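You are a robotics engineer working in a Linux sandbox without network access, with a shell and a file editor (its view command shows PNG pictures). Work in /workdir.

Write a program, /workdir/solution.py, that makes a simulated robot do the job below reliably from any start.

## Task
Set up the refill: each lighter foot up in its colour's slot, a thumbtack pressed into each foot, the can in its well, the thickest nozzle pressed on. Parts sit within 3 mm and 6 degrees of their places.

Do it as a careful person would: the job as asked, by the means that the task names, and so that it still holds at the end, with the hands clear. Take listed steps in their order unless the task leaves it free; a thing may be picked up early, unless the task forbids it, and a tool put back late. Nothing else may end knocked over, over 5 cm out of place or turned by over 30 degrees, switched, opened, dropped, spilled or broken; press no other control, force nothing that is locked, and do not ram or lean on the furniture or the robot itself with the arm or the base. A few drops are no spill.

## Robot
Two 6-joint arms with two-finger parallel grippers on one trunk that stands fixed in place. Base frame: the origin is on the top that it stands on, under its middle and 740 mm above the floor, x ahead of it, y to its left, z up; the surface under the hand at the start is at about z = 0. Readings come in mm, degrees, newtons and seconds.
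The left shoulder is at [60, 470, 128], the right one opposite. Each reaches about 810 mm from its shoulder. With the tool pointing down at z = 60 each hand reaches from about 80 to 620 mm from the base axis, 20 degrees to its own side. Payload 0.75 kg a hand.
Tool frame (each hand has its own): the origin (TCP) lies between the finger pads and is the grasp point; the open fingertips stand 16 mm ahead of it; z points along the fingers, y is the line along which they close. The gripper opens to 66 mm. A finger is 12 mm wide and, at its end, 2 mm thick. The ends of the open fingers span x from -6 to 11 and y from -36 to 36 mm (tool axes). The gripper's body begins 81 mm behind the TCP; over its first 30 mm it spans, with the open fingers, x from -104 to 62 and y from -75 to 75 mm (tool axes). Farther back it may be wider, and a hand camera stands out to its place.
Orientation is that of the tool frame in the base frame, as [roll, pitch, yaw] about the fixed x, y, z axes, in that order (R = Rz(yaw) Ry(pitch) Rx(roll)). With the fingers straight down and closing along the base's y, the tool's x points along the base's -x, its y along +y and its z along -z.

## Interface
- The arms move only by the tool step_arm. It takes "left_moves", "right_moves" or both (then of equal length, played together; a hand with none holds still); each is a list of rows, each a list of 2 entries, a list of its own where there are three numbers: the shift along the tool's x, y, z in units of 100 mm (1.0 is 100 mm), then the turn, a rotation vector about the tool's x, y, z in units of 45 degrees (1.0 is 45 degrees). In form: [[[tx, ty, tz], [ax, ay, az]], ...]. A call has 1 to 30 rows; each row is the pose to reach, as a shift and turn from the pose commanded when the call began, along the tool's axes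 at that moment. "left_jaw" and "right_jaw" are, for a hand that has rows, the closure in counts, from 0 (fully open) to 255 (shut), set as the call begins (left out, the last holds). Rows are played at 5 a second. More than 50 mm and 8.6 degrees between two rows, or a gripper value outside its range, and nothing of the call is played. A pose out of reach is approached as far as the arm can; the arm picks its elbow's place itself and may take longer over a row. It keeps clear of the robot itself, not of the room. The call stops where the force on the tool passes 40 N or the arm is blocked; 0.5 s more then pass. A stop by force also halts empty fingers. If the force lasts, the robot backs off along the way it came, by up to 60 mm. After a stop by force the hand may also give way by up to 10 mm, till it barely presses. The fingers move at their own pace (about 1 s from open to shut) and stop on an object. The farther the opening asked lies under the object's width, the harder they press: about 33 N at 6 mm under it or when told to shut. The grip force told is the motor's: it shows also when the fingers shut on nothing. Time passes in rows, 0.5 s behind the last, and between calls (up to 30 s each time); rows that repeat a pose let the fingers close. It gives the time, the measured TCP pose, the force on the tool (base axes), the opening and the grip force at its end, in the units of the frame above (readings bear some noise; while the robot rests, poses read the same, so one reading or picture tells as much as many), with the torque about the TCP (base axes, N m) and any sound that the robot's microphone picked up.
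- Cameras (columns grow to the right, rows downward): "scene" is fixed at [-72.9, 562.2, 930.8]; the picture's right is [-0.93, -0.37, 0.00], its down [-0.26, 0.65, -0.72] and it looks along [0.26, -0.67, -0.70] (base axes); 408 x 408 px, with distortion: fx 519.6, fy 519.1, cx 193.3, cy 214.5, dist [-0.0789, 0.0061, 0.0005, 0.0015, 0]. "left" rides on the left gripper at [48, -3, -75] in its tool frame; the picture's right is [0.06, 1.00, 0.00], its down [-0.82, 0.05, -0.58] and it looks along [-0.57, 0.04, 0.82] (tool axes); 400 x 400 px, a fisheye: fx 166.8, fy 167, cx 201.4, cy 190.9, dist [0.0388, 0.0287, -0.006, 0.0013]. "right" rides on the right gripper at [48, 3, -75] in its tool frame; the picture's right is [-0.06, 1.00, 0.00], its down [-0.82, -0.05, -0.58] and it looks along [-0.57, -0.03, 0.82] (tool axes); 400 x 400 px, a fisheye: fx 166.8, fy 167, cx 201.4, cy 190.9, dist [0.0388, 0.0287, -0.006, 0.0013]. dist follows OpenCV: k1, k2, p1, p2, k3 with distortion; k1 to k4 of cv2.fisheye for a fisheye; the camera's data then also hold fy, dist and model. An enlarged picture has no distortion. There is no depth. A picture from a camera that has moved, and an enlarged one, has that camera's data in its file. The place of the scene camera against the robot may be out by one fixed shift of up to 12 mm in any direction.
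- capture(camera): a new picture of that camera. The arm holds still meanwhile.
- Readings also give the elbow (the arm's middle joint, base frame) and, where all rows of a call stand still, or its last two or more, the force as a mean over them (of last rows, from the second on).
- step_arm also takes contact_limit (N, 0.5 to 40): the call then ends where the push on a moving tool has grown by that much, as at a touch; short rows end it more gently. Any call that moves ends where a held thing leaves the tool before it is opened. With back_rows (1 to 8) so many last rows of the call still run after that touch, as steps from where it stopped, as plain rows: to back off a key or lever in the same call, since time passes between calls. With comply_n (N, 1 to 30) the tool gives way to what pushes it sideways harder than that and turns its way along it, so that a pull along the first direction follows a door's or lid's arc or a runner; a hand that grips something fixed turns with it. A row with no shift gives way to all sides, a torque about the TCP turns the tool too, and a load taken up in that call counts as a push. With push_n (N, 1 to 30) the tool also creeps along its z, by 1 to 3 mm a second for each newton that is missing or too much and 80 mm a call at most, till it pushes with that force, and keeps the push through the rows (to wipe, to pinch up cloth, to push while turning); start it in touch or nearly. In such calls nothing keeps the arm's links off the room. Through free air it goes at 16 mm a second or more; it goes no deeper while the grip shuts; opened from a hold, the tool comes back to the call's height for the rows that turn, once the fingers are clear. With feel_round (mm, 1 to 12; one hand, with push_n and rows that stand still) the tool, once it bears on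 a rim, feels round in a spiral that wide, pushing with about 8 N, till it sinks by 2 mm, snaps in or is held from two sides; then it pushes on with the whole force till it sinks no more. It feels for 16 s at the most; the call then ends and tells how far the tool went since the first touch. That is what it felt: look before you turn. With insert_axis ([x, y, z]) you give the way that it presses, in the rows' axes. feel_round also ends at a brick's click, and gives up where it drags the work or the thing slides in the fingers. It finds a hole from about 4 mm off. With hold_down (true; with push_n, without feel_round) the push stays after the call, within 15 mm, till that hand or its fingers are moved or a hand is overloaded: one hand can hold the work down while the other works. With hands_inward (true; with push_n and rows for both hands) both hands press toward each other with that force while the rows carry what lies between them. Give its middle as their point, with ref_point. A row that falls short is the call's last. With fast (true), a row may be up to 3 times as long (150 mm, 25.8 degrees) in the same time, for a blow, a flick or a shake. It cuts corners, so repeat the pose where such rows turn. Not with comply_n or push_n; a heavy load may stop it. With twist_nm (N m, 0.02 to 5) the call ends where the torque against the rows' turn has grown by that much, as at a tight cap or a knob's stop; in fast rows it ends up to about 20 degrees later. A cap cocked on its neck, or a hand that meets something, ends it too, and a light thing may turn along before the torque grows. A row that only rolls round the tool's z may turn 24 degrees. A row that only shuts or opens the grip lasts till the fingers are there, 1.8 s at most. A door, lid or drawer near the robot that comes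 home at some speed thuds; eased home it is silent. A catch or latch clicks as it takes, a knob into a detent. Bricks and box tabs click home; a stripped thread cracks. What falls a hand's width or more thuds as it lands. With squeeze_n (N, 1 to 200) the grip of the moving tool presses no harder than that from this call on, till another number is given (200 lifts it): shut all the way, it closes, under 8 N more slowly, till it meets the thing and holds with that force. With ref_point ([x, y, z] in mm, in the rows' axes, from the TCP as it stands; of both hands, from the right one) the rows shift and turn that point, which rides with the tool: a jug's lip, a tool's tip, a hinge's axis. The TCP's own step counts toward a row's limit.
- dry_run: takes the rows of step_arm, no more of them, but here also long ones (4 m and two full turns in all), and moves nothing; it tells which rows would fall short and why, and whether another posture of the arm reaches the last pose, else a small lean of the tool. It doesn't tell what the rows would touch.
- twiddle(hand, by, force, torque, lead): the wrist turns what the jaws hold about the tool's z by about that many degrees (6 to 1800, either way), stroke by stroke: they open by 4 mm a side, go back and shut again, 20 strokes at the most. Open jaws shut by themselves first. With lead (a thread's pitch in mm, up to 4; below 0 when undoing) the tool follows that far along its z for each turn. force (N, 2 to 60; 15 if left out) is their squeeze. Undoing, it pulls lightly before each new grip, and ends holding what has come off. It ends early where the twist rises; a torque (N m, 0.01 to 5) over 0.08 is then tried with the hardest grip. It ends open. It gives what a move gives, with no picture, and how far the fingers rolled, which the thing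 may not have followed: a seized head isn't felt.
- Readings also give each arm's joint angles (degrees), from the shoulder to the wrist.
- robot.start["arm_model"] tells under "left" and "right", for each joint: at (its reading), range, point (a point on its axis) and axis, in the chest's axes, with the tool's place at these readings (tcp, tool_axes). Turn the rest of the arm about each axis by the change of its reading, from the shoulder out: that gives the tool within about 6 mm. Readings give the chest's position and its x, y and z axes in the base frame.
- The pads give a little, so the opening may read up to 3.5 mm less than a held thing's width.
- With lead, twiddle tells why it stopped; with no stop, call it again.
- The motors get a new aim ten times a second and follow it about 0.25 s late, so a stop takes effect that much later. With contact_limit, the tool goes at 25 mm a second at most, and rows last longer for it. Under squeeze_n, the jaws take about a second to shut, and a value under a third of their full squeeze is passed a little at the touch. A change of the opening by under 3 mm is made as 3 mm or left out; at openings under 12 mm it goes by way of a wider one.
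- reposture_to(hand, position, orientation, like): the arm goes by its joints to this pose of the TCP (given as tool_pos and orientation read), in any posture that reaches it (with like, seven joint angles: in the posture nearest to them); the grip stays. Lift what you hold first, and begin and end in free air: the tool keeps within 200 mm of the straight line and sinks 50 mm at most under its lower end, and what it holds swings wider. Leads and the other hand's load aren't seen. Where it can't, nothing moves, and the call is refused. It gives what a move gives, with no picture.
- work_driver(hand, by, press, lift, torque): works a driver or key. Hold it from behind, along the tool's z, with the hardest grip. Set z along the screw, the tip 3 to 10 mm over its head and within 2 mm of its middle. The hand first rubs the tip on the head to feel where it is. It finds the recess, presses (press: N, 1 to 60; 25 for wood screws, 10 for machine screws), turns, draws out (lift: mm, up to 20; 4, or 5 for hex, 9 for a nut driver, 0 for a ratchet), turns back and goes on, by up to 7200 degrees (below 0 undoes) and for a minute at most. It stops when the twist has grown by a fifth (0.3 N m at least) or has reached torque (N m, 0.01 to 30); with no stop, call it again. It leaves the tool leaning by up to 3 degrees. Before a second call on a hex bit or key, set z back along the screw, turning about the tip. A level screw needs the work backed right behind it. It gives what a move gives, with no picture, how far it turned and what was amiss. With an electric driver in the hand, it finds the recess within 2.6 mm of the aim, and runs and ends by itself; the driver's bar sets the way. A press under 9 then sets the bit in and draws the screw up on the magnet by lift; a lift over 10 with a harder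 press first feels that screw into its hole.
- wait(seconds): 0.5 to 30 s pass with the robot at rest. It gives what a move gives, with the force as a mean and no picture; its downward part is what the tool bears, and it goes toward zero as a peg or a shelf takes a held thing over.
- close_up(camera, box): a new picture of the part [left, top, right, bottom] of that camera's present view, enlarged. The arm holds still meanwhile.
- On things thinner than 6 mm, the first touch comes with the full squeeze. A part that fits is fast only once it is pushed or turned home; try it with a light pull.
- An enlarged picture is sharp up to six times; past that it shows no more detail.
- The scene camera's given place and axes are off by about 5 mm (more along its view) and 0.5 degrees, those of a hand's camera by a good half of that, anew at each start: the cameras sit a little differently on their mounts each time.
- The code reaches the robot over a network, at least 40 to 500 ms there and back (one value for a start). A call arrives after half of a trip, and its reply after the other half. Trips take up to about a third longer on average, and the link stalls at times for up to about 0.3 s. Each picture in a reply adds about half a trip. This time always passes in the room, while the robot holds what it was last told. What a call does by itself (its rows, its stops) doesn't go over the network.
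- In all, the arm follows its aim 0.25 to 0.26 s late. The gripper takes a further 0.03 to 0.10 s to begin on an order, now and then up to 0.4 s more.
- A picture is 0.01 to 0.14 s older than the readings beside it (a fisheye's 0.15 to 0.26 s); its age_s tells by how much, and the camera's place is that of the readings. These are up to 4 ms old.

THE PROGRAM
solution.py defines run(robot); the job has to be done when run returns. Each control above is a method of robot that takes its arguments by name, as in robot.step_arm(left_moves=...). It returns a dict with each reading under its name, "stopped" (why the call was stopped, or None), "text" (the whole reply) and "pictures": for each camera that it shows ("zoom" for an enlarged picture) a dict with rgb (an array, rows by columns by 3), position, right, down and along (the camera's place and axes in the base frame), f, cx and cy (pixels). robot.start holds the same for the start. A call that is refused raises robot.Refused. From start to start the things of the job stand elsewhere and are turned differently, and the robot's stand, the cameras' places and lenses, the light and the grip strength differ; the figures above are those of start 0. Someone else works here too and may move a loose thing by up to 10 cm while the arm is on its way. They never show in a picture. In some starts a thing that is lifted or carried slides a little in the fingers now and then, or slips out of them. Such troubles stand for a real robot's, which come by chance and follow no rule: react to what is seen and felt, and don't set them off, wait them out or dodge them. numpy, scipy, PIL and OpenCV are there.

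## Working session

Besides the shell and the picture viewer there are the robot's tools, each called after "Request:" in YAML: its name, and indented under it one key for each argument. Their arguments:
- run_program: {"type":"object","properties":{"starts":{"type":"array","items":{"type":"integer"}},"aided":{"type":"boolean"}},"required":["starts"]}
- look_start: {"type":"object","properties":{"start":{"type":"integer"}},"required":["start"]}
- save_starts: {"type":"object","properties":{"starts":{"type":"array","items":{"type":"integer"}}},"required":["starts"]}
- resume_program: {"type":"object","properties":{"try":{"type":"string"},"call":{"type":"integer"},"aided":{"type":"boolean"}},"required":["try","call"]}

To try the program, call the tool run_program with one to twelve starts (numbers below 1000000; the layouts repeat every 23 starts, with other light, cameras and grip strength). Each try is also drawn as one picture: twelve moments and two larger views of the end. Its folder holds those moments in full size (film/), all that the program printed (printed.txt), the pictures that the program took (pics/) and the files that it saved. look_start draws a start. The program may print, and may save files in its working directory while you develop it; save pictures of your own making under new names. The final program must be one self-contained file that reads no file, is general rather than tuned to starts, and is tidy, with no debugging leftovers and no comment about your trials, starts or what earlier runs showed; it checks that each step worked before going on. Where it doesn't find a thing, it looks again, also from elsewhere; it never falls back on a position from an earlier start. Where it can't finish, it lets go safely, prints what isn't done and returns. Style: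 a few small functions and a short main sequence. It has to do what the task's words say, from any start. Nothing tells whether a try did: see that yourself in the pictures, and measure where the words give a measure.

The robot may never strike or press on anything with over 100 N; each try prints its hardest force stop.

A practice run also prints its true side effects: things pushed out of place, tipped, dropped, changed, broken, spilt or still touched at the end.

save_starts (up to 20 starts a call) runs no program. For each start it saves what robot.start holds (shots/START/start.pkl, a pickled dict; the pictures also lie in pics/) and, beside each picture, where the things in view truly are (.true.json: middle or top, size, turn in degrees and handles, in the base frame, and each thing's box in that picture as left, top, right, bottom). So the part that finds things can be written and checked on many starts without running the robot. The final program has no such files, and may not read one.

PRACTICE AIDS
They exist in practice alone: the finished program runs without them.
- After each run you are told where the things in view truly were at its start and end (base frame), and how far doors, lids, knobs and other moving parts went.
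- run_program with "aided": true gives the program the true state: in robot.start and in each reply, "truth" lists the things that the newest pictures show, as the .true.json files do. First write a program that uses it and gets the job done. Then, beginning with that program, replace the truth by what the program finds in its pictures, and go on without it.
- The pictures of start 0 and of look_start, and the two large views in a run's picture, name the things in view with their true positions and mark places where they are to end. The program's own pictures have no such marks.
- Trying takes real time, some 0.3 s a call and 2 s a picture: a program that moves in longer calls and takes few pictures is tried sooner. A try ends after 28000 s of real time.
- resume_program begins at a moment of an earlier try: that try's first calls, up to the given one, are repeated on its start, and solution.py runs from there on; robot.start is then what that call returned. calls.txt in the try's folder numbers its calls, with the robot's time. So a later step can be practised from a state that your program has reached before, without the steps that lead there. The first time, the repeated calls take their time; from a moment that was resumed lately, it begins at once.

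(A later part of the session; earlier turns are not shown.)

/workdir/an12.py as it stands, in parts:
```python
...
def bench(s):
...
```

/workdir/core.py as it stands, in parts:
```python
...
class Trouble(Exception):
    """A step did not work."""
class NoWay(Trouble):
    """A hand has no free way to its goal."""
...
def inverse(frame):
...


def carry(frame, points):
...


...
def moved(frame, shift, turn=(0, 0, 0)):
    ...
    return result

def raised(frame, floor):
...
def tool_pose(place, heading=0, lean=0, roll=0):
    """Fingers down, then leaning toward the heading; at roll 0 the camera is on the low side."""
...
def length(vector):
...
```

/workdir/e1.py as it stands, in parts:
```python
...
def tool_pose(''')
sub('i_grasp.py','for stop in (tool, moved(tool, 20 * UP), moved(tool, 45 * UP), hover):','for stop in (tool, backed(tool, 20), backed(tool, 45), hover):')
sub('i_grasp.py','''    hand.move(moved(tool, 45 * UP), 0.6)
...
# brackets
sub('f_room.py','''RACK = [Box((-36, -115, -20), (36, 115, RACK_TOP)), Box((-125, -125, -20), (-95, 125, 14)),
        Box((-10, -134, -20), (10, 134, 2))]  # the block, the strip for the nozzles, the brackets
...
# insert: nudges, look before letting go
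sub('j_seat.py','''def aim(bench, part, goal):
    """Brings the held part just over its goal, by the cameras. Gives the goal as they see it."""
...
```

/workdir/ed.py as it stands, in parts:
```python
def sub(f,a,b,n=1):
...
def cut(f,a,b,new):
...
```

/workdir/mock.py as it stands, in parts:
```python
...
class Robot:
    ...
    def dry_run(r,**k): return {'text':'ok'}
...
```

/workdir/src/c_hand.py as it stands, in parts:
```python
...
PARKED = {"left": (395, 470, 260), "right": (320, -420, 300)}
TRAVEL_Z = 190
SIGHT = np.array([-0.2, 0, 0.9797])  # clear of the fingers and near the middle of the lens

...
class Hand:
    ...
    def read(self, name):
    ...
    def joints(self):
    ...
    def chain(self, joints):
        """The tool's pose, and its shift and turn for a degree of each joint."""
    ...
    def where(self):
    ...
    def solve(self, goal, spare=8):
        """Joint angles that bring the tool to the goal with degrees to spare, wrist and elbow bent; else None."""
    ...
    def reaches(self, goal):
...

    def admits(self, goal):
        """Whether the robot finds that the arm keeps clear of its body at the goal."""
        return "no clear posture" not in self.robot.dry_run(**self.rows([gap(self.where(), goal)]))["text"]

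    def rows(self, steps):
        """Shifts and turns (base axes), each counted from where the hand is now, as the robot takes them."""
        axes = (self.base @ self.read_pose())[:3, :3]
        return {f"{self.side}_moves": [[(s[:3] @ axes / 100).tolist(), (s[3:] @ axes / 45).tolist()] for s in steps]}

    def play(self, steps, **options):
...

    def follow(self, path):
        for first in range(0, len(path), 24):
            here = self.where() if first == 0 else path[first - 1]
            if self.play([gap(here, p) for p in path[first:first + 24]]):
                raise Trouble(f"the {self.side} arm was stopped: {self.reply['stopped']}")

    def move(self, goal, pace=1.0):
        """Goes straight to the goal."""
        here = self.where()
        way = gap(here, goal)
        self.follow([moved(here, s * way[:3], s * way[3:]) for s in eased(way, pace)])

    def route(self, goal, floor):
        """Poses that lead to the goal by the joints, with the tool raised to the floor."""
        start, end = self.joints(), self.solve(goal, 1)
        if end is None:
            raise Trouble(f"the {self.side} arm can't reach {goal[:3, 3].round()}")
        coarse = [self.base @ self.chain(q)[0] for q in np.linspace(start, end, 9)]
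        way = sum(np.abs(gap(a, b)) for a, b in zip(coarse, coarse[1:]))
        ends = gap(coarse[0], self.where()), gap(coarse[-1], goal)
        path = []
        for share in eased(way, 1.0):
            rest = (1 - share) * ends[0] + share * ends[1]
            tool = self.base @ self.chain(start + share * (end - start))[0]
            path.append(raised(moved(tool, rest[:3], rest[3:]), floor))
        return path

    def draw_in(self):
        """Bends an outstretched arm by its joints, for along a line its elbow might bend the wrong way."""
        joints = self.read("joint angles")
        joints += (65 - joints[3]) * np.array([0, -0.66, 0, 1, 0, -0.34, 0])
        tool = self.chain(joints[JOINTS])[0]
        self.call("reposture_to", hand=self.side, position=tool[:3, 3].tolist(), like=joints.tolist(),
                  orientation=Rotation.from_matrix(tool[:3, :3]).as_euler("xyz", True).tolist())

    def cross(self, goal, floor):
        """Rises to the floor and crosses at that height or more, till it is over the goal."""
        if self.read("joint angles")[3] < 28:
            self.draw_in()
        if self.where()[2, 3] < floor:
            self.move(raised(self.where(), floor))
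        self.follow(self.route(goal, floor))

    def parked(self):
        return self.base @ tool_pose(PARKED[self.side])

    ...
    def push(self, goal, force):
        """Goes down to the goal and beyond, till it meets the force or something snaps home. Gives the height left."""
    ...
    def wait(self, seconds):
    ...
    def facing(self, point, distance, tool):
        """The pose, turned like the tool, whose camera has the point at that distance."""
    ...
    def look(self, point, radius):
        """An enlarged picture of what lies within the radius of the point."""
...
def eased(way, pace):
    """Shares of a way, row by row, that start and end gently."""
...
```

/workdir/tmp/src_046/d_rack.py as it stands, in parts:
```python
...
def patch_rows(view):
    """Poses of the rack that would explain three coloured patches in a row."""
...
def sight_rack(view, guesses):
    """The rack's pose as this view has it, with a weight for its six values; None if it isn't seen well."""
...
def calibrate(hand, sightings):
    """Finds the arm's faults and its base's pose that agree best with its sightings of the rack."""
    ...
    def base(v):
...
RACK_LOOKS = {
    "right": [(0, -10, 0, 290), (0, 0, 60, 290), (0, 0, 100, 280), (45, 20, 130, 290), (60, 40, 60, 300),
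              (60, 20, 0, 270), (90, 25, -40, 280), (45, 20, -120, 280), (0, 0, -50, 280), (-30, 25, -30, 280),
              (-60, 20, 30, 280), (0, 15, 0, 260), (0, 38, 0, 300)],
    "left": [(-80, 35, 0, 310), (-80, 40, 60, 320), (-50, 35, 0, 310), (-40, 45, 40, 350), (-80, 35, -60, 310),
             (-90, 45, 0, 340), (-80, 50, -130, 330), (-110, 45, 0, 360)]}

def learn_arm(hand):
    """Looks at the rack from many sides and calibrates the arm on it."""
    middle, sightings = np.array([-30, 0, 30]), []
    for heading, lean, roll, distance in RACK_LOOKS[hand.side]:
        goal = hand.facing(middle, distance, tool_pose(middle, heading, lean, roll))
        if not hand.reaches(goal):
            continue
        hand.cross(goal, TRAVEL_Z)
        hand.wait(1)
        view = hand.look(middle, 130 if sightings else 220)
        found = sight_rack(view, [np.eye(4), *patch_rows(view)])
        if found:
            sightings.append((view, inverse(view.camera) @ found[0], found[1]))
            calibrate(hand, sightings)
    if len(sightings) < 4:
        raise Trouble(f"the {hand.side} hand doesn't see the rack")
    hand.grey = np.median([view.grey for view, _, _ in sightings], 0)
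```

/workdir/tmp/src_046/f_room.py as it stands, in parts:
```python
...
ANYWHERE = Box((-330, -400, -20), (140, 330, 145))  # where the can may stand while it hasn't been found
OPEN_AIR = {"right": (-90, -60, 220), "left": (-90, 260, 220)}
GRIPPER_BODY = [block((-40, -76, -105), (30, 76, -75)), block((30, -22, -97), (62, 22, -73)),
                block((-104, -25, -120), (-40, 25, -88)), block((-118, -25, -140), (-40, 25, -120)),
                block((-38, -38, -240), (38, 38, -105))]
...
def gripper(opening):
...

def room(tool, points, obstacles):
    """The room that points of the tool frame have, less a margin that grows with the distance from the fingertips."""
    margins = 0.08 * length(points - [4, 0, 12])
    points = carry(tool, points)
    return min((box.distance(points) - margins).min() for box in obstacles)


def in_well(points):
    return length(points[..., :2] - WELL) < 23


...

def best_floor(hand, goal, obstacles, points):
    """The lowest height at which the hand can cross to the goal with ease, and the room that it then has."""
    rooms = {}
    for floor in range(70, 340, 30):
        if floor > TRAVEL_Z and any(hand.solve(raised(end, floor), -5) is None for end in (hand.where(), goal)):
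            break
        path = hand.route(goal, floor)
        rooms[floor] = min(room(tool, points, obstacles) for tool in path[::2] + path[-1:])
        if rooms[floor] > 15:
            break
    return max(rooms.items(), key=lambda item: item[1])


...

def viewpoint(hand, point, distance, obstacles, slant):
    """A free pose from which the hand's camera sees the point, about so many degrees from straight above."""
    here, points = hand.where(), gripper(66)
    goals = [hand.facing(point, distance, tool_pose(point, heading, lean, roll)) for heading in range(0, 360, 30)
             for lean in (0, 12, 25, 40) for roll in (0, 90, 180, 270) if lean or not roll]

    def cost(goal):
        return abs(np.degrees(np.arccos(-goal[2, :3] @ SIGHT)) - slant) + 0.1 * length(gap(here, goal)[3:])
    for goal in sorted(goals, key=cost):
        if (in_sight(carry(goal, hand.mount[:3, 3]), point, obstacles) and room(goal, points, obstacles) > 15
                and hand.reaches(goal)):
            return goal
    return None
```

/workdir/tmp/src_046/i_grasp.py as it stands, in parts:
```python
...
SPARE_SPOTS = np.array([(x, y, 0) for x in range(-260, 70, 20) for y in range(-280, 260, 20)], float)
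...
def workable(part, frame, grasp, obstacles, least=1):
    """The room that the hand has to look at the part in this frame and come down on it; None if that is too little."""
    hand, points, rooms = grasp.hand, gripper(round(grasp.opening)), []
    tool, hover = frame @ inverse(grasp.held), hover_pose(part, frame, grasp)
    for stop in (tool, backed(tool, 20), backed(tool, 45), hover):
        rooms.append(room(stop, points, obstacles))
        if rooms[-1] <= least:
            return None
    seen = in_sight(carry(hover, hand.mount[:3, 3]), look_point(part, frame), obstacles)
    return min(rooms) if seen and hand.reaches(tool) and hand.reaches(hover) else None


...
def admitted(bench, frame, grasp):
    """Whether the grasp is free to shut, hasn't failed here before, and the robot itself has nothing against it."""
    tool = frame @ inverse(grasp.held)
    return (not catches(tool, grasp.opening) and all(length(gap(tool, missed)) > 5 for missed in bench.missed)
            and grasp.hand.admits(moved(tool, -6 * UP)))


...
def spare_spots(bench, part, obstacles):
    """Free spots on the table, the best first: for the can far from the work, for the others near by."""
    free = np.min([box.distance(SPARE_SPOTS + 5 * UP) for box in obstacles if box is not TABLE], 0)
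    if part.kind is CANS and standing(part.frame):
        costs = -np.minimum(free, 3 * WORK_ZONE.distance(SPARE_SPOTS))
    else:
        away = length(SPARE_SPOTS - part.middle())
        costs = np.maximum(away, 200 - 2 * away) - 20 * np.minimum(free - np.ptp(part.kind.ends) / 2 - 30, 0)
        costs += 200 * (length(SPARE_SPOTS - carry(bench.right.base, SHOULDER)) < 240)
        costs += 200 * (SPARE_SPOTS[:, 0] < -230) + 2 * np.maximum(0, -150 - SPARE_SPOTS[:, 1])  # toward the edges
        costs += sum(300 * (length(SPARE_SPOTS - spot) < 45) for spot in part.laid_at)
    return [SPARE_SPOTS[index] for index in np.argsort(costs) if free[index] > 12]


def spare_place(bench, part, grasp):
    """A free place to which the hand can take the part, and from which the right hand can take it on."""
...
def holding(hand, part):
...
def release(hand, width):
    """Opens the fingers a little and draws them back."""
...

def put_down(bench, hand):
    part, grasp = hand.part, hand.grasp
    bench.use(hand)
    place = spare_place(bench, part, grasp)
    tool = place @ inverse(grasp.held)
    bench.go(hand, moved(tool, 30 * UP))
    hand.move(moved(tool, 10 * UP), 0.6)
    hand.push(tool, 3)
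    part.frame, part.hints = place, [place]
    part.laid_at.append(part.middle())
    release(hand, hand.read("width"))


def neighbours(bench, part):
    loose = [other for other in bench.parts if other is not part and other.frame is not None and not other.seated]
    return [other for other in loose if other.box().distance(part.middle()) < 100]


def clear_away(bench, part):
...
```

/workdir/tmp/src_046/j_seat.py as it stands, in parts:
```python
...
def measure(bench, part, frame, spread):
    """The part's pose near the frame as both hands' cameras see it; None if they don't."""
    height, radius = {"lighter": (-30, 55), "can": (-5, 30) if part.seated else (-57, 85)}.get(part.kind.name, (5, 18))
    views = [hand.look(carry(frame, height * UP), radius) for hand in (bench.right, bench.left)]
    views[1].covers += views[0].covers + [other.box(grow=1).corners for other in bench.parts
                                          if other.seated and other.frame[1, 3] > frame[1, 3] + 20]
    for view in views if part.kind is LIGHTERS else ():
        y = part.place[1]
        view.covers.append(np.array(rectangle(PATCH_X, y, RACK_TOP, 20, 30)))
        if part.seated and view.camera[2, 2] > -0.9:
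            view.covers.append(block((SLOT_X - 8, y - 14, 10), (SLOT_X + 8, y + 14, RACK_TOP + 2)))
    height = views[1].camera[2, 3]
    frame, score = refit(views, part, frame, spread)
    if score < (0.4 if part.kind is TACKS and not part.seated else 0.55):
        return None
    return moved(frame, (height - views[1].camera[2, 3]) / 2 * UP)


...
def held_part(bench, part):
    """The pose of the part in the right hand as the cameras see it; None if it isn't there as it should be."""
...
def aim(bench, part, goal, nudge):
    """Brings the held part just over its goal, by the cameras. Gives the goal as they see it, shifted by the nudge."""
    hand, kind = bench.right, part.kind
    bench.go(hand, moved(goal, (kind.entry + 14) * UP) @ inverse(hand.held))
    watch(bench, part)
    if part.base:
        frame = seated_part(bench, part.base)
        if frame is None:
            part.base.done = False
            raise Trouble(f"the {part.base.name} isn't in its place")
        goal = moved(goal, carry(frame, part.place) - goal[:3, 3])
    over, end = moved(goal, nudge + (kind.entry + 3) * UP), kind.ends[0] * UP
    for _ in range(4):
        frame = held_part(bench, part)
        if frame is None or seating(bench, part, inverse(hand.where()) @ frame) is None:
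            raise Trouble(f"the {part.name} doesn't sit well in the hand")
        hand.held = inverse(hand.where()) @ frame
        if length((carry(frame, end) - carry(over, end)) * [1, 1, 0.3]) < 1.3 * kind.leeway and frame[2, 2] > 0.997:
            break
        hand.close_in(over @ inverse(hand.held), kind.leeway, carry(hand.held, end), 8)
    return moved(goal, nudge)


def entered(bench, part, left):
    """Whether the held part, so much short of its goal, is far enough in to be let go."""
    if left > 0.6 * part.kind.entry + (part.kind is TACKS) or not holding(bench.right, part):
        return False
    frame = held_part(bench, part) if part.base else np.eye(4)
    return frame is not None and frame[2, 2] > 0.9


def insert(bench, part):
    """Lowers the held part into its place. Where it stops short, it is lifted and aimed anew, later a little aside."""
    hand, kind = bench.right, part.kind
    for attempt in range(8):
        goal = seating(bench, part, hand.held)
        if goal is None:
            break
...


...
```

```bash
cd /workdir && python - <<'E'
from ed import *
# hand
sub('c_hand.py','''TRAVEL_Z = 190
''','''OPEN_AIR = {"right": (-90, -60, 220), "left": (-90, 260, 220)}
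TRAVEL_Z = 190
''')
sub('f_room.py','''OPEN_AIR = {"right": (-90, -60, 220), "left": (-90, 260, 220)}
''','')
cut('c_hand.py','    def admits(self, goal):','    def rows(self','''    def admits(self, goal):
        """Whether the robot finds that the arm keeps clear of its body at the goal, with some room to spare."""
        inward = (carry(self.base, self.points[0]) - goal[:3, 3]) * [1, 1, 0]
        step = gap(self.where(), moved(goal, 20 * inward / length(inward) - 6 * UP))
        return "no clear posture" not in self.robot.dry_run(**self.rows([step]))["text"]

''')
sub('i_grasp.py','grasp.hand.admits(moved(tool, -6 * UP)))','grasp.hand.admits(tool))')
cut('c_hand.py','    def follow(self, path):','    def move(self','''    def follow(self, path):
        for first in range(0, len(path), 24):
            here, stretch = self.where() if first == 0 else path[first - 1], path[first:first + 24]
            if self.play([gap(here, tool) for tool in stretch]):
                raise Trouble(f"the {self.side} arm was stopped: {self.reply['stopped']}")
            if "out of reach" in self.reply["text"] and length(gap(self.where(), stretch[-1])[:3]) > 40:
                raise NoWay(f"the {self.side} arm falls short of {stretch[-1][:3, 3].round()}")

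''')
cut('c_hand.py','    def route(self','    def draw_in(','''    def route(self, goal, floor, start=None):
        """Poses that lead by the joints from the start, or else from here, to the goal, raised to the floor."""
        start, first = (self.where(), self.joints()) if start is None else (start, self.solve(start, 1))
        last = self.solve(goal, 1)
        if last is None:
            raise NoWay(f"the {self.side} arm can't reach {goal[:3, 3].round()}")
        coarse = [self.base @ self.chain(joints)[0] for joints in np.linspace(first, last, 9)]
        way = sum(np.abs(gap(a, b)) for a, b in zip(coarse, coarse[1:]))
        ends = gap(coarse[0], start), gap(coarse[-1], goal)
        path = []
        for share in eased(way, 1.0):
            rest = (1 - share) * ends[0] + share * ends[1]
            tool = self.base @ self.chain(first + share * (last - first))[0]
            path.append(raised(moved(tool, rest[:3], rest[3:]), floor))
        return path

''')
cut('c_hand.py','    def cross(self','    def parked(','''    def rise(self, floor):
        """Goes straight up to the floor, or else a little toward the open air."""
        try:
            self.move(raised(self.where(), floor))
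        except NoWay:
            aside = (OPEN_AIR[self.side] - self.where()[:3, 3]) * [1, 1, 0]
            self.move(moved(raised(self.where(), floor), 30 * aside / length(aside)))

    def cross(self, goal, floor):
        """Rises to the floor and crosses at that height or more, till it is over the goal."""
        if self.read("joint angles")[3] < 28:
            self.draw_in()
        if self.where()[2, 3] < floor:
            self.rise(floor)
        self.follow(self.route(goal, floor))

''')
# room
cut('f_room.py','def room(','def in_well(','''def rooms(tool, points, obstacles):
    """The room that points of the tool frame have to each obstacle, less a margin that grows from the fingertips."""
    margins = 0.08 * length(points - [4, 0, 12])
    points = carry(tool, points)
    return np.array([(box.distance(points) - margins).min() for box in obstacles])


def room(tool, points, obstacles):
    return rooms(tool, points, obstacles).min()


def lack(spare, wanted):
    return np.sum(np.maximum(wanted - spare, 0) ** 2)


''')
cut('f_room.py','def best_floor(','def viewpoint(','''def best_floor(hand, start, goal, obstacles, points):
    """The lowest height at which the hand can cross to the goal with ease, and the rooms that it then has."""
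    ends, spares = (hand.where() if start is None else start, goal), {}
    for floor in range(70, 340, 30):
        if floor > TRAVEL_Z and any(hand.solve(raised(end, floor), -5) is None for end in ends):
            break
        path = hand.route(goal, floor, start)
        spares[floor] = np.min([rooms(tool, points, obstacles) for tool in path[::2] + path[-1:]], 0)
        if spares[floor].min() > 15:
            break
    return min(spares.items(), key=lambda item: lack(item[1], 15) + item[0] / 10)


def ways(hand, goal):
    """Rows of stops that lead to the goal: directly, or by the open air, where there is room to turn."""
    air, direct = OPEN_AIR[hand.side], hand.route(goal, 0)
    first, middle, last = (moved(tool, share * (air - tool[:3, 3]))
                           for tool, share in ((direct[0], 1), (direct[len(direct) // 2], 0.5), (goal, 1)))
    return [[*stops, goal] for stops in ((), (first, last), (first,), (last,), (middle,))
            if all(hand.solve(stop) is not None for stop in stops)]


def travel(hand, goal, obstacles, points):
    """Goes up, across and down to the goal. The way needn't have more room than its ends have."""
    at_start, at_goal = (rooms(end, points, obstacles) for end in (hand.where(), goal))
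    wanted, plans = np.minimum(at_start, at_goal).clip(None, 9) - 1, []
    for stops in ways(hand, goal):
        floors, spares = zip(*(best_floor(hand, *leg, obstacles, points) for leg in zip([None, *stops], stops)))
        plans.append((np.min(spares, 0), zip(stops, floors)))
        if lack(plans[-1][0], wanted) < 1:
            break
    spare, legs = min(plans, key=lambda plan: lack(plan[0], wanted))
    if np.any(spare < at_start.clip(None, 0) - 3):
        raise NoWay(f"the {hand.side} hand has no free way to {goal[:3, 3].round()}")
    for stop, floor in legs:
        hand.cross(stop, floor)
    hand.move(goal)


''')
sub('i_grasp.py','''    hand, points, rooms = grasp.hand, gripper(round(grasp.opening)), []''','''    hand, points, spares = grasp.hand, gripper(round(grasp.opening)), []''')
sub('i_grasp.py','''        rooms.append(room(stop, points, obstacles))
        if rooms[-1] <= least:''','''        spares.append(room(stop, points, obstacles))
        if spares[-1] <= least:''')
sub('i_grasp.py','return min(rooms) if seen','return min(spares) if seen')
# spare spots / put_down
sub('i_grasp.py','''        costs += sum(300 * (length(SPARE_SPOTS - spot) < 45) for spot in part.laid_at)
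''','''    costs += sum(300 * (length((SPARE_SPOTS - spot)[:, :2]) < 45) for spot in part.laid_at)
''')
cut('i_grasp.py','def put_down(','def neighbours(','''def put_down(bench, hand):
    """Lays the held part on a free place, or else back where it came from."""
    part, grip = hand.part, inverse(hand.grasp.held)
    bench.use(hand)
    place = spare_place(bench, part, hand.grasp)
    part.laid_at.append(part.middle(place))
    try:
        bench.go(hand, moved(place @ grip, 30 * UP))
    except NoWay:
        place = part.frame
        bench.go(hand, moved(place @ grip, 30 * UP))
    hand.move(moved(place @ grip, 10 * UP), 0.6)
    hand.push(place @ grip, 3)
    part.frame, part.hints = place, [place]
    release(hand, hand.read("width"))


''')
# calibration
cut('d_rack.py','def learn_arm(','    if len(sightings) < 4','''def learn_arm(hand):
    """Looks at the rack from many sides and calibrates the arm on it."""
    middle, sightings = np.array([-30, 0, 30]), []
    for heading, lean, roll, distance in RACK_LOOKS[hand.side]:
        goal = hand.facing(middle, distance, tool_pose(middle, heading, lean, roll))
        if not hand.reaches(goal):
            continue
        with contextlib.suppress(NoWay):
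            hand.cross(goal, TRAVEL_Z)
        hand.wait(1)
        view = hand.look(middle, 130 if sightings else 220)
        found = sight_rack(view, [np.eye(4), *patch_rows(view)])
        if found:
            sightings.append((view, inverse(view.camera) @ found[0], found[1]))
            calibrate(hand, sightings)
''')
# seating
sub('j_seat.py','''    views[1].covers += views[0].covers + [other.box(grow=1).corners for other in bench.parts
                                          if other.seated and other.frame[1, 3] > frame[1, 3] + 20]''',
'''    views[1].covers += views[0].covers + [other.box(grow=1).corners for other in bench.parts if other is not part
                                          and other.seated and other.frame[1, 3] > frame[1, 3] + 20]''')
sub('j_seat.py','''        if frame is None:
            part.base.done = False''','''        if frame is None or length(gap(frame, part.base.frame)[:3]) > 9:
            part.base.done = False''')
cut('j_seat.py','def entered(','def insert(','''def entered(bench, part, left):
    """Whether the held part, so much short of its goal, is far enough in to be let go."""
    if left > 0.6 * part.kind.entry + (part.kind is TACKS) or not holding(bench.right, part):
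        return False
    frame = held_part(bench, part, True) if part.base else np.eye(4)
    return frame is not None and frame[2, 2] > 0.93


''')
E
grep -n "seated" src/*.py | cut -c1-170
```

```text
src/g_find.py:38:        self.seated, self.done, self.tries = False, False, 0
src/h_bench.py:65:                                                     for other in others if other.seated]
src/h_bench.py:83:    loose = [part for part in (bench.can, *bench.lighters, *bench.tacks, bench.nozzle) if not part.seated]
src/h_bench.py:108:    if kind is TACKS and len(views) == 2 and not part.seated:
src/i_grasp.py:282:    loose = [other for other in bench.parts if other is not part and other.frame is not None and not other.seated]
src/j_seat.py:16:    height, radius = {"lighter": (-30, 55), "can": (-5, 30) if part.seated else (-57, 85)}.get(part.kind.name, (5, 18))
src/j_seat.py:19:                                          and other.seated and other.frame[1, 3] > frame[1, 3] + 20]
src/j_seat.py:23:        if part.seated and view.camera[2, 2] > -0.9:
src/j_seat.py:27:    if score < (0.4 if part.kind is TACKS and not part.seated else 0.55):
src/j_seat.py:32:def seated_part(bench, part):
src/j_seat.py:33:    """The pose of the seated part as the cameras see it; None if it isn't there."""
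src/j_seat.py:51:        frame = seated_part(bench, part.base)
src/j_seat.py:92:            part.frame, part.seated = moved(goal, left * UP), True
src/j_seat.py:99:    """Looks at the seated part with both cameras. Tells whether it sits where it should."""
src/j_seat.py:108:        frame = seated_part(bench, part)
src/j_seat.py:112:    part.seated, part.frame = False, None
src/j_seat.py:117:    """Grips a seated part. The nozzle has to be held above its collar, for the fingers to bear on that."""
src/j_seat.py:127:    """Grips the seated part from straight above, across the way it leans, which squares it, and pushes it home."""
src/j_seat.py:146:    """Sees to it that the seated part is square and home. A thumbtack and the nozzle are heard to snap home."""
src/k_main.py:22:    if not part.seated and in_the_way():
src/k_main.py:32:    if not part.seated:
src/k_main.py:59:                part.frame, part.seated = part.goal(), True
```

```bash
cd /workdir && wc -l src/* && cat src/j_seat.py
```

```text
   77 src/a_base.py
  150 src/b_view.py
  255 src/c_hand.py
   95 src/d_rack.py
  137 src/e_shape.py
  131 src/f_room.py
  153 src/g_find.py
  148 src/h_bench.py
  312 src/i_grasp.py
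  153 src/j_seat.py
   99 src/k_main.py
 1710 total


# ---------------------------------------------------------------- putting a part into its place

def watch(bench, part):
    """Brings the left camera to where it sees the part's place from the side."""
    hand, point = bench.left, part.goal()[:3, 3] - 27 * UP * (part.kind is CANS)
    goals = [hand.facing(point, distance, tool_pose(point, -90, 53)) for distance in range(220, 400, 30)]
    bench.go(hand, next((goal for goal in goals if hand.reaches(goal)), goals[-1]))
    hand.wait(1)
    bench.right.wait(0.5)


def measure(bench, part, frame, spread):
    """The part's pose near the frame as both hands' cameras see it; None if they don't."""
    height, radius = {"lighter": (-30, 55), "can": (-5, 30) if part.seated else (-57, 85)}.get(part.kind.name, (5, 18))
    views = [hand.look(carry(frame, height * UP), radius) for hand in (bench.right, bench.left)]
    views[1].covers += views[0].covers + [other.box(grow=1).corners for other in bench.parts if other is not part
                                          and other.seated and other.frame[1, 3] > frame[1, 3] + 20]
    for view in views if part.kind is LIGHTERS else ():
        y = part.place[1]
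        view.covers.append(np.array(rectangle(PATCH_X, y, RACK_TOP, 20, 30)))
        if part.seated and view.camera[2, 2] > -0.9:
            view.covers.append(block((SLOT_X - 8, y - 14, 10), (SLOT_X + 8, y + 14, RACK_TOP + 2)))
    height = views[1].camera[2, 3]
    frame, score = refit(views, part, frame, spread)
    if score < (0.4 if part.kind is TACKS and not part.seated else 0.55):
        return None
    return moved(frame, (height - views[1].camera[2, 3]) / 2 * UP)


def seated_part(bench, part):
    """The pose of the seated part as the cameras see it; None if it isn't there."""
    spread = (2, 2, 3, 4, 4, 0) if part.base else (2, 2, 8 if part.kind is LIGHTERS else 2, 0.3, 0.3, 3)
    return measure(bench, part, pose(part.frame[:3, 3]), spread)


def held_part(bench, part):
    """The pose of the part in the right hand as the cameras see it; None if it isn't there as it should be."""
    hand, swivel = bench.right, part.kind.swivel
    frame = measure(bench, part, hand.where() @ hand.held, (3, 1.5, 3, swivel / 4, swivel, 0))
    return frame if holding(hand, part) else None


def aim(bench, part, goal, nudge):
    """Brings the held part just over its goal, by the cameras. Gives the goal as they see it, shifted by the nudge."""
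    hand, kind = bench.right, part.kind
    bench.go(hand, moved(goal, (kind.entry + 14) * UP) @ inverse(hand.held))
    watch(bench, part)
    if part.base:
        frame = seated_part(bench, part.base)
        if frame is None or length(gap(frame, part.base.frame)[:3]) > 9:
            part.base.done = False
            raise Trouble(f"the {part.base.name} isn't in its place")
        goal = moved(goal, carry(frame, part.place) - goal[:3, 3])
    over, end = moved(goal, nudge + (kind.entry + 3) * UP), kind.ends[0] * UP
    for _ in range(4):
        frame = held_part(bench, part)
        if frame is None or seating(bench, part, inverse(hand.where()) @ frame) is None:
            raise Trouble(f"the {part.name} doesn't sit well in the hand")
        hand.held = inverse(hand.where()) @ frame
        if length((carry(frame, end) - carry(over, end)) * [1, 1, 0.3]) < 1.3 * kind.leeway and frame[2, 2] > 0.997:
            break
        hand.close_in(over @ inverse(hand.held), kind.leeway, carry(hand.held, end), 8)
    return moved(goal, nudge)


def entered(bench, part, left):
    """Whether the held part, so much short of its goal, is far enough in to be let go."""
    if left > 0.6 * part.kind.entry + (part.kind is TACKS) or not holding(bench.right, part):
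        return False
    frame = held_part(bench, part, True) if part.base else np.eye(4)
    return frame is not None and frame[2, 2] > 0.93


def insert(bench, part):
    """Lowers the held part into its place. Where it stops short, it is lifted and aimed anew, later a little aside."""
    hand, kind = bench.right, part.kind
    for attempt in range(8):
        goal = seating(bench, part, hand.held)
        if goal is None:
            break
        nudge = carry(pose(turn=90 * attempt * UP), (attempt > 1) * 1.5 * kind.leeway * X)
        tool = aim(bench, part, goal, nudge) @ inverse(hand.held)
        left = hand.push(tool, 6)
        if part.base is None and left > 6:
            hand.feel_in(9)
            left = hand.push(tool, 6)
        elif kind is TACKS and 5 < left < kind.entry - 1:
            left = hand.push(tool, 8)
        if entered(bench, part, left):
            part.frame, part.seated = moved(goal, left * UP), True
            return release(hand, 2 * kind.half[1])
        hand.move(moved(hand.where(), 15 * UP), 0.5)
    raise Trouble(f"the {part.name} doesn't go in")


def inspect(bench, part):
    """Looks at the seated part with both cameras. Tells whether it sits where it should."""
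    hand, lighter = bench.right, part.kind is LIGHTERS
    top = part.frame[:3, 3] if lighter else look_point(part, part.frame)
    hand.jaws(66)
    for heading, lean in ((0, -11.5 if lighter else 30), (20, 10), (-20, 20)):
        if not hand.reaches(hand.facing(top, 160, tool_pose(top, heading, lean))):
            continue
        bench.go(hand, hand.facing(top, 160, tool_pose(top, heading, lean)))
        watch(bench, part)
        frame = seated_part(bench, part)
        if frame is not None:
            part.frame = frame
            return length(frame[:3, 3] - part.goal()[:3, 3]) < 4 and frame[2, 2] > np.cos(np.radians(5))
    part.seated, part.frame = False, None
    raise Trouble(f"the {part.name} isn't in its place")


def take_hold(hand, kind, tool):
    """Grips a seated part. The nozzle has to be held above its collar, for the fingers to bear on that."""
    for rise in (1.5, 4, 6.5) if kind is NOZZLES else (0,):
        hand.jaws(2 * kind.half[0] + 16)
        hand.close_in(moved(tool, rise * UP), 0.7)
        hand.grip(gently=kind is NOZZLES)
        if hand.read("width") < 5.5:
            break


def settle(bench, part):
    """Grips the seated part from straight above, across the way it leans, which squares it, and pushes it home."""
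    hand, kind, goal = bench.right, part.kind, part.goal()
    point = carry(part.frame, (-4 if kind is LIGHTERS else kind.grip) * UP)
    point[:2] = (point[:2] + goal[:2, 3]) / 2
    leans_x = abs(part.frame[0, 2]) > abs(part.frame[1, 2]) + 0.04
    tool = pinch(point, 4.5, 90 if kind is LIGHTERS or leans_x else 0)
    bench.rest(bench.left)
    hand.jaws(2 * kind.half[0] + 16)
    bench.go(hand, moved(tool, 45 * UP))
    hand.move(moved(tool, 15 * UP), 0.6)
    take_hold(hand, kind, tool)
    if hand.read("width") > 2:
        hand.push(moved(tool, goal[:3, 3] - [*point[:2], part.frame[2, 3]]), 30 if part.base else 4)
    if hand.reply.get("heard"):
        part.frame = goal
    release(hand, 2 * kind.half[0])


def finish(bench, part):
    """Sees to it that the seated part is square and home. A thumbtack and the nozzle are heard to snap home."""
    inspect(bench, part)
    for attempt in range(3):
        settle(bench, part)
        part.done = inspect(bench, part) and (part.base is None or "snap" in bench.right.sounds or attempt == 2)
        if part.done:
            return
    raise Trouble(f"the {part.name} doesn't sit right")
```

```bash
cd /workdir && cat src/k_main.py && cat build.sh ed.py
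```

```text
# ---------------------------------------------------------------- the job

def learn_arms(bench):
    """Calibrates both arms on the rack, which also tells where the robot's own body is."""
    bench.left.cross(bench.left.parked(), 240)
    for hand in (bench.right, bench.left):
        hand.base = bench.right.base if hand is bench.left else inverse(pose(FIRST_LOOK))
        learn_arm(hand)
        hand.cross(hand.parked(), TRAVEL_Z)
    trunk, shoulder = bench.right.base, bench.right.base @ pose(SHOULDER)
    bench.furniture += post(shoulder, 103, 22) + post(shoulder, 75, 200) + post(trunk, 58, 900)


def make_way(bench, part):
    """Lays the part elsewhere if it is in the hands' way, or would be hard to get at beside the lighters."""
    def in_the_way():
        if part.kind is CANS:
            return part.frame is None or WORK_ZONE.distance(part.middle()) < 0
        return part.frame is not None and SLOTS.distance(part.middle()) < 85
    if not part.seated and in_the_way():
        find(bench, part)
        if in_the_way():
            clear_away(bench, part)


def install(bench, part):
    part.tries += 1
    if part is not bench.can:
        make_way(bench, bench.can)
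    if not part.seated:
        fetch(bench, part)
        bench.right.sounds = []
        insert(bench, part)
    finish(bench, part)


def recheck(bench, part):
    part.done, was_done = False, part.done
    part.done = was_done and inspect(bench, part)


def withdraw(bench):
    bench.rest(bench.left)
    bench.rest(bench.right)


def let_go(bench):
    """Lays down what a hand still holds, or draws it back from where it was stopped.
    A part that it has lost over its place may have gone in."""
    for hand in (bench.right, bench.left):
        hand.wait(0.5)
        part = hand.part
        if part and holding(hand, part):
            put_down(bench, hand)
        elif not hand.resting and hand.read("width") < 60:
            if part and length((hand.where() @ hand.held)[:2, 3] - part.goal()[:2, 3]) < 5:
                part.frame, part.seated = part.goal(), True
            release(hand, hand.read("width"))


def attempt(times, step, bench, *arguments):
    """Tries the step so many times at most, each time with empty hands. Tells whether it went through."""
    for _ in range(times):
        try:
            let_go(bench)
            step(bench, *arguments)
            return True
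        except (Trouble, bench.right.robot.Refused, ValueError, cv2.error) as trouble:  # the last two: a fit broke down
            print(f"Trouble: {trouble}.")
    return False


def next_part(bench):
    ready = (part for part in bench.parts if part.base is None or part.base.done)
    return next((part for part in ready if not part.done and part.tries < 7), None)


def assemble(bench):
    """Installs the parts in their order and checks them all once more, till nothing is left that can be done."""
    for _ in range(4):
        for part in itertools.islice(iter(lambda: next_part(bench), None), 60):
            attempt(1, install, bench, part)
        for part in bench.parts:
            attempt(1, recheck, bench, part)
        if next_part(bench) is None:
            break


def run(robot):
    bench = Bench(robot)
    if attempt(2, learn_arms, bench) and attempt(3, survey, bench, *SURVEYS[0]):
        for part in (bench.can, *bench.tacks, bench.nozzle):
            attempt(2, make_way, bench, part)
        assemble(bench)
    attempt(3, withdraw, bench)
    undone = [part.name for part in bench.parts if not part.done]
    print(f"Not done: the {', the '.join(undone)}." if undone else "The refill is set up.")
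#!/bin/bash
# build.sh experiment.py -> solution.py = core + experiment
cd /workdir; cat src/[a-y]_*.py > core.py; cat core.py ex/util.py "$@" > solution.py
def sub(f,a,b,n=1):
    f='/workdir/'+(f if '/' in f else 'src/'+f);s=open(f).read();assert a in s,(f,a);open(f,'w').write(s.replace(a,b,n))
def cut(f,a,b,new):
    f='/workdir/'+(f if '/' in f else 'src/'+f);s=open(f).read();i=s.index(a);j=s.index(b,i+1) if b else len(s);open(f,'w').write(s[:i]+new+s[j:])
```

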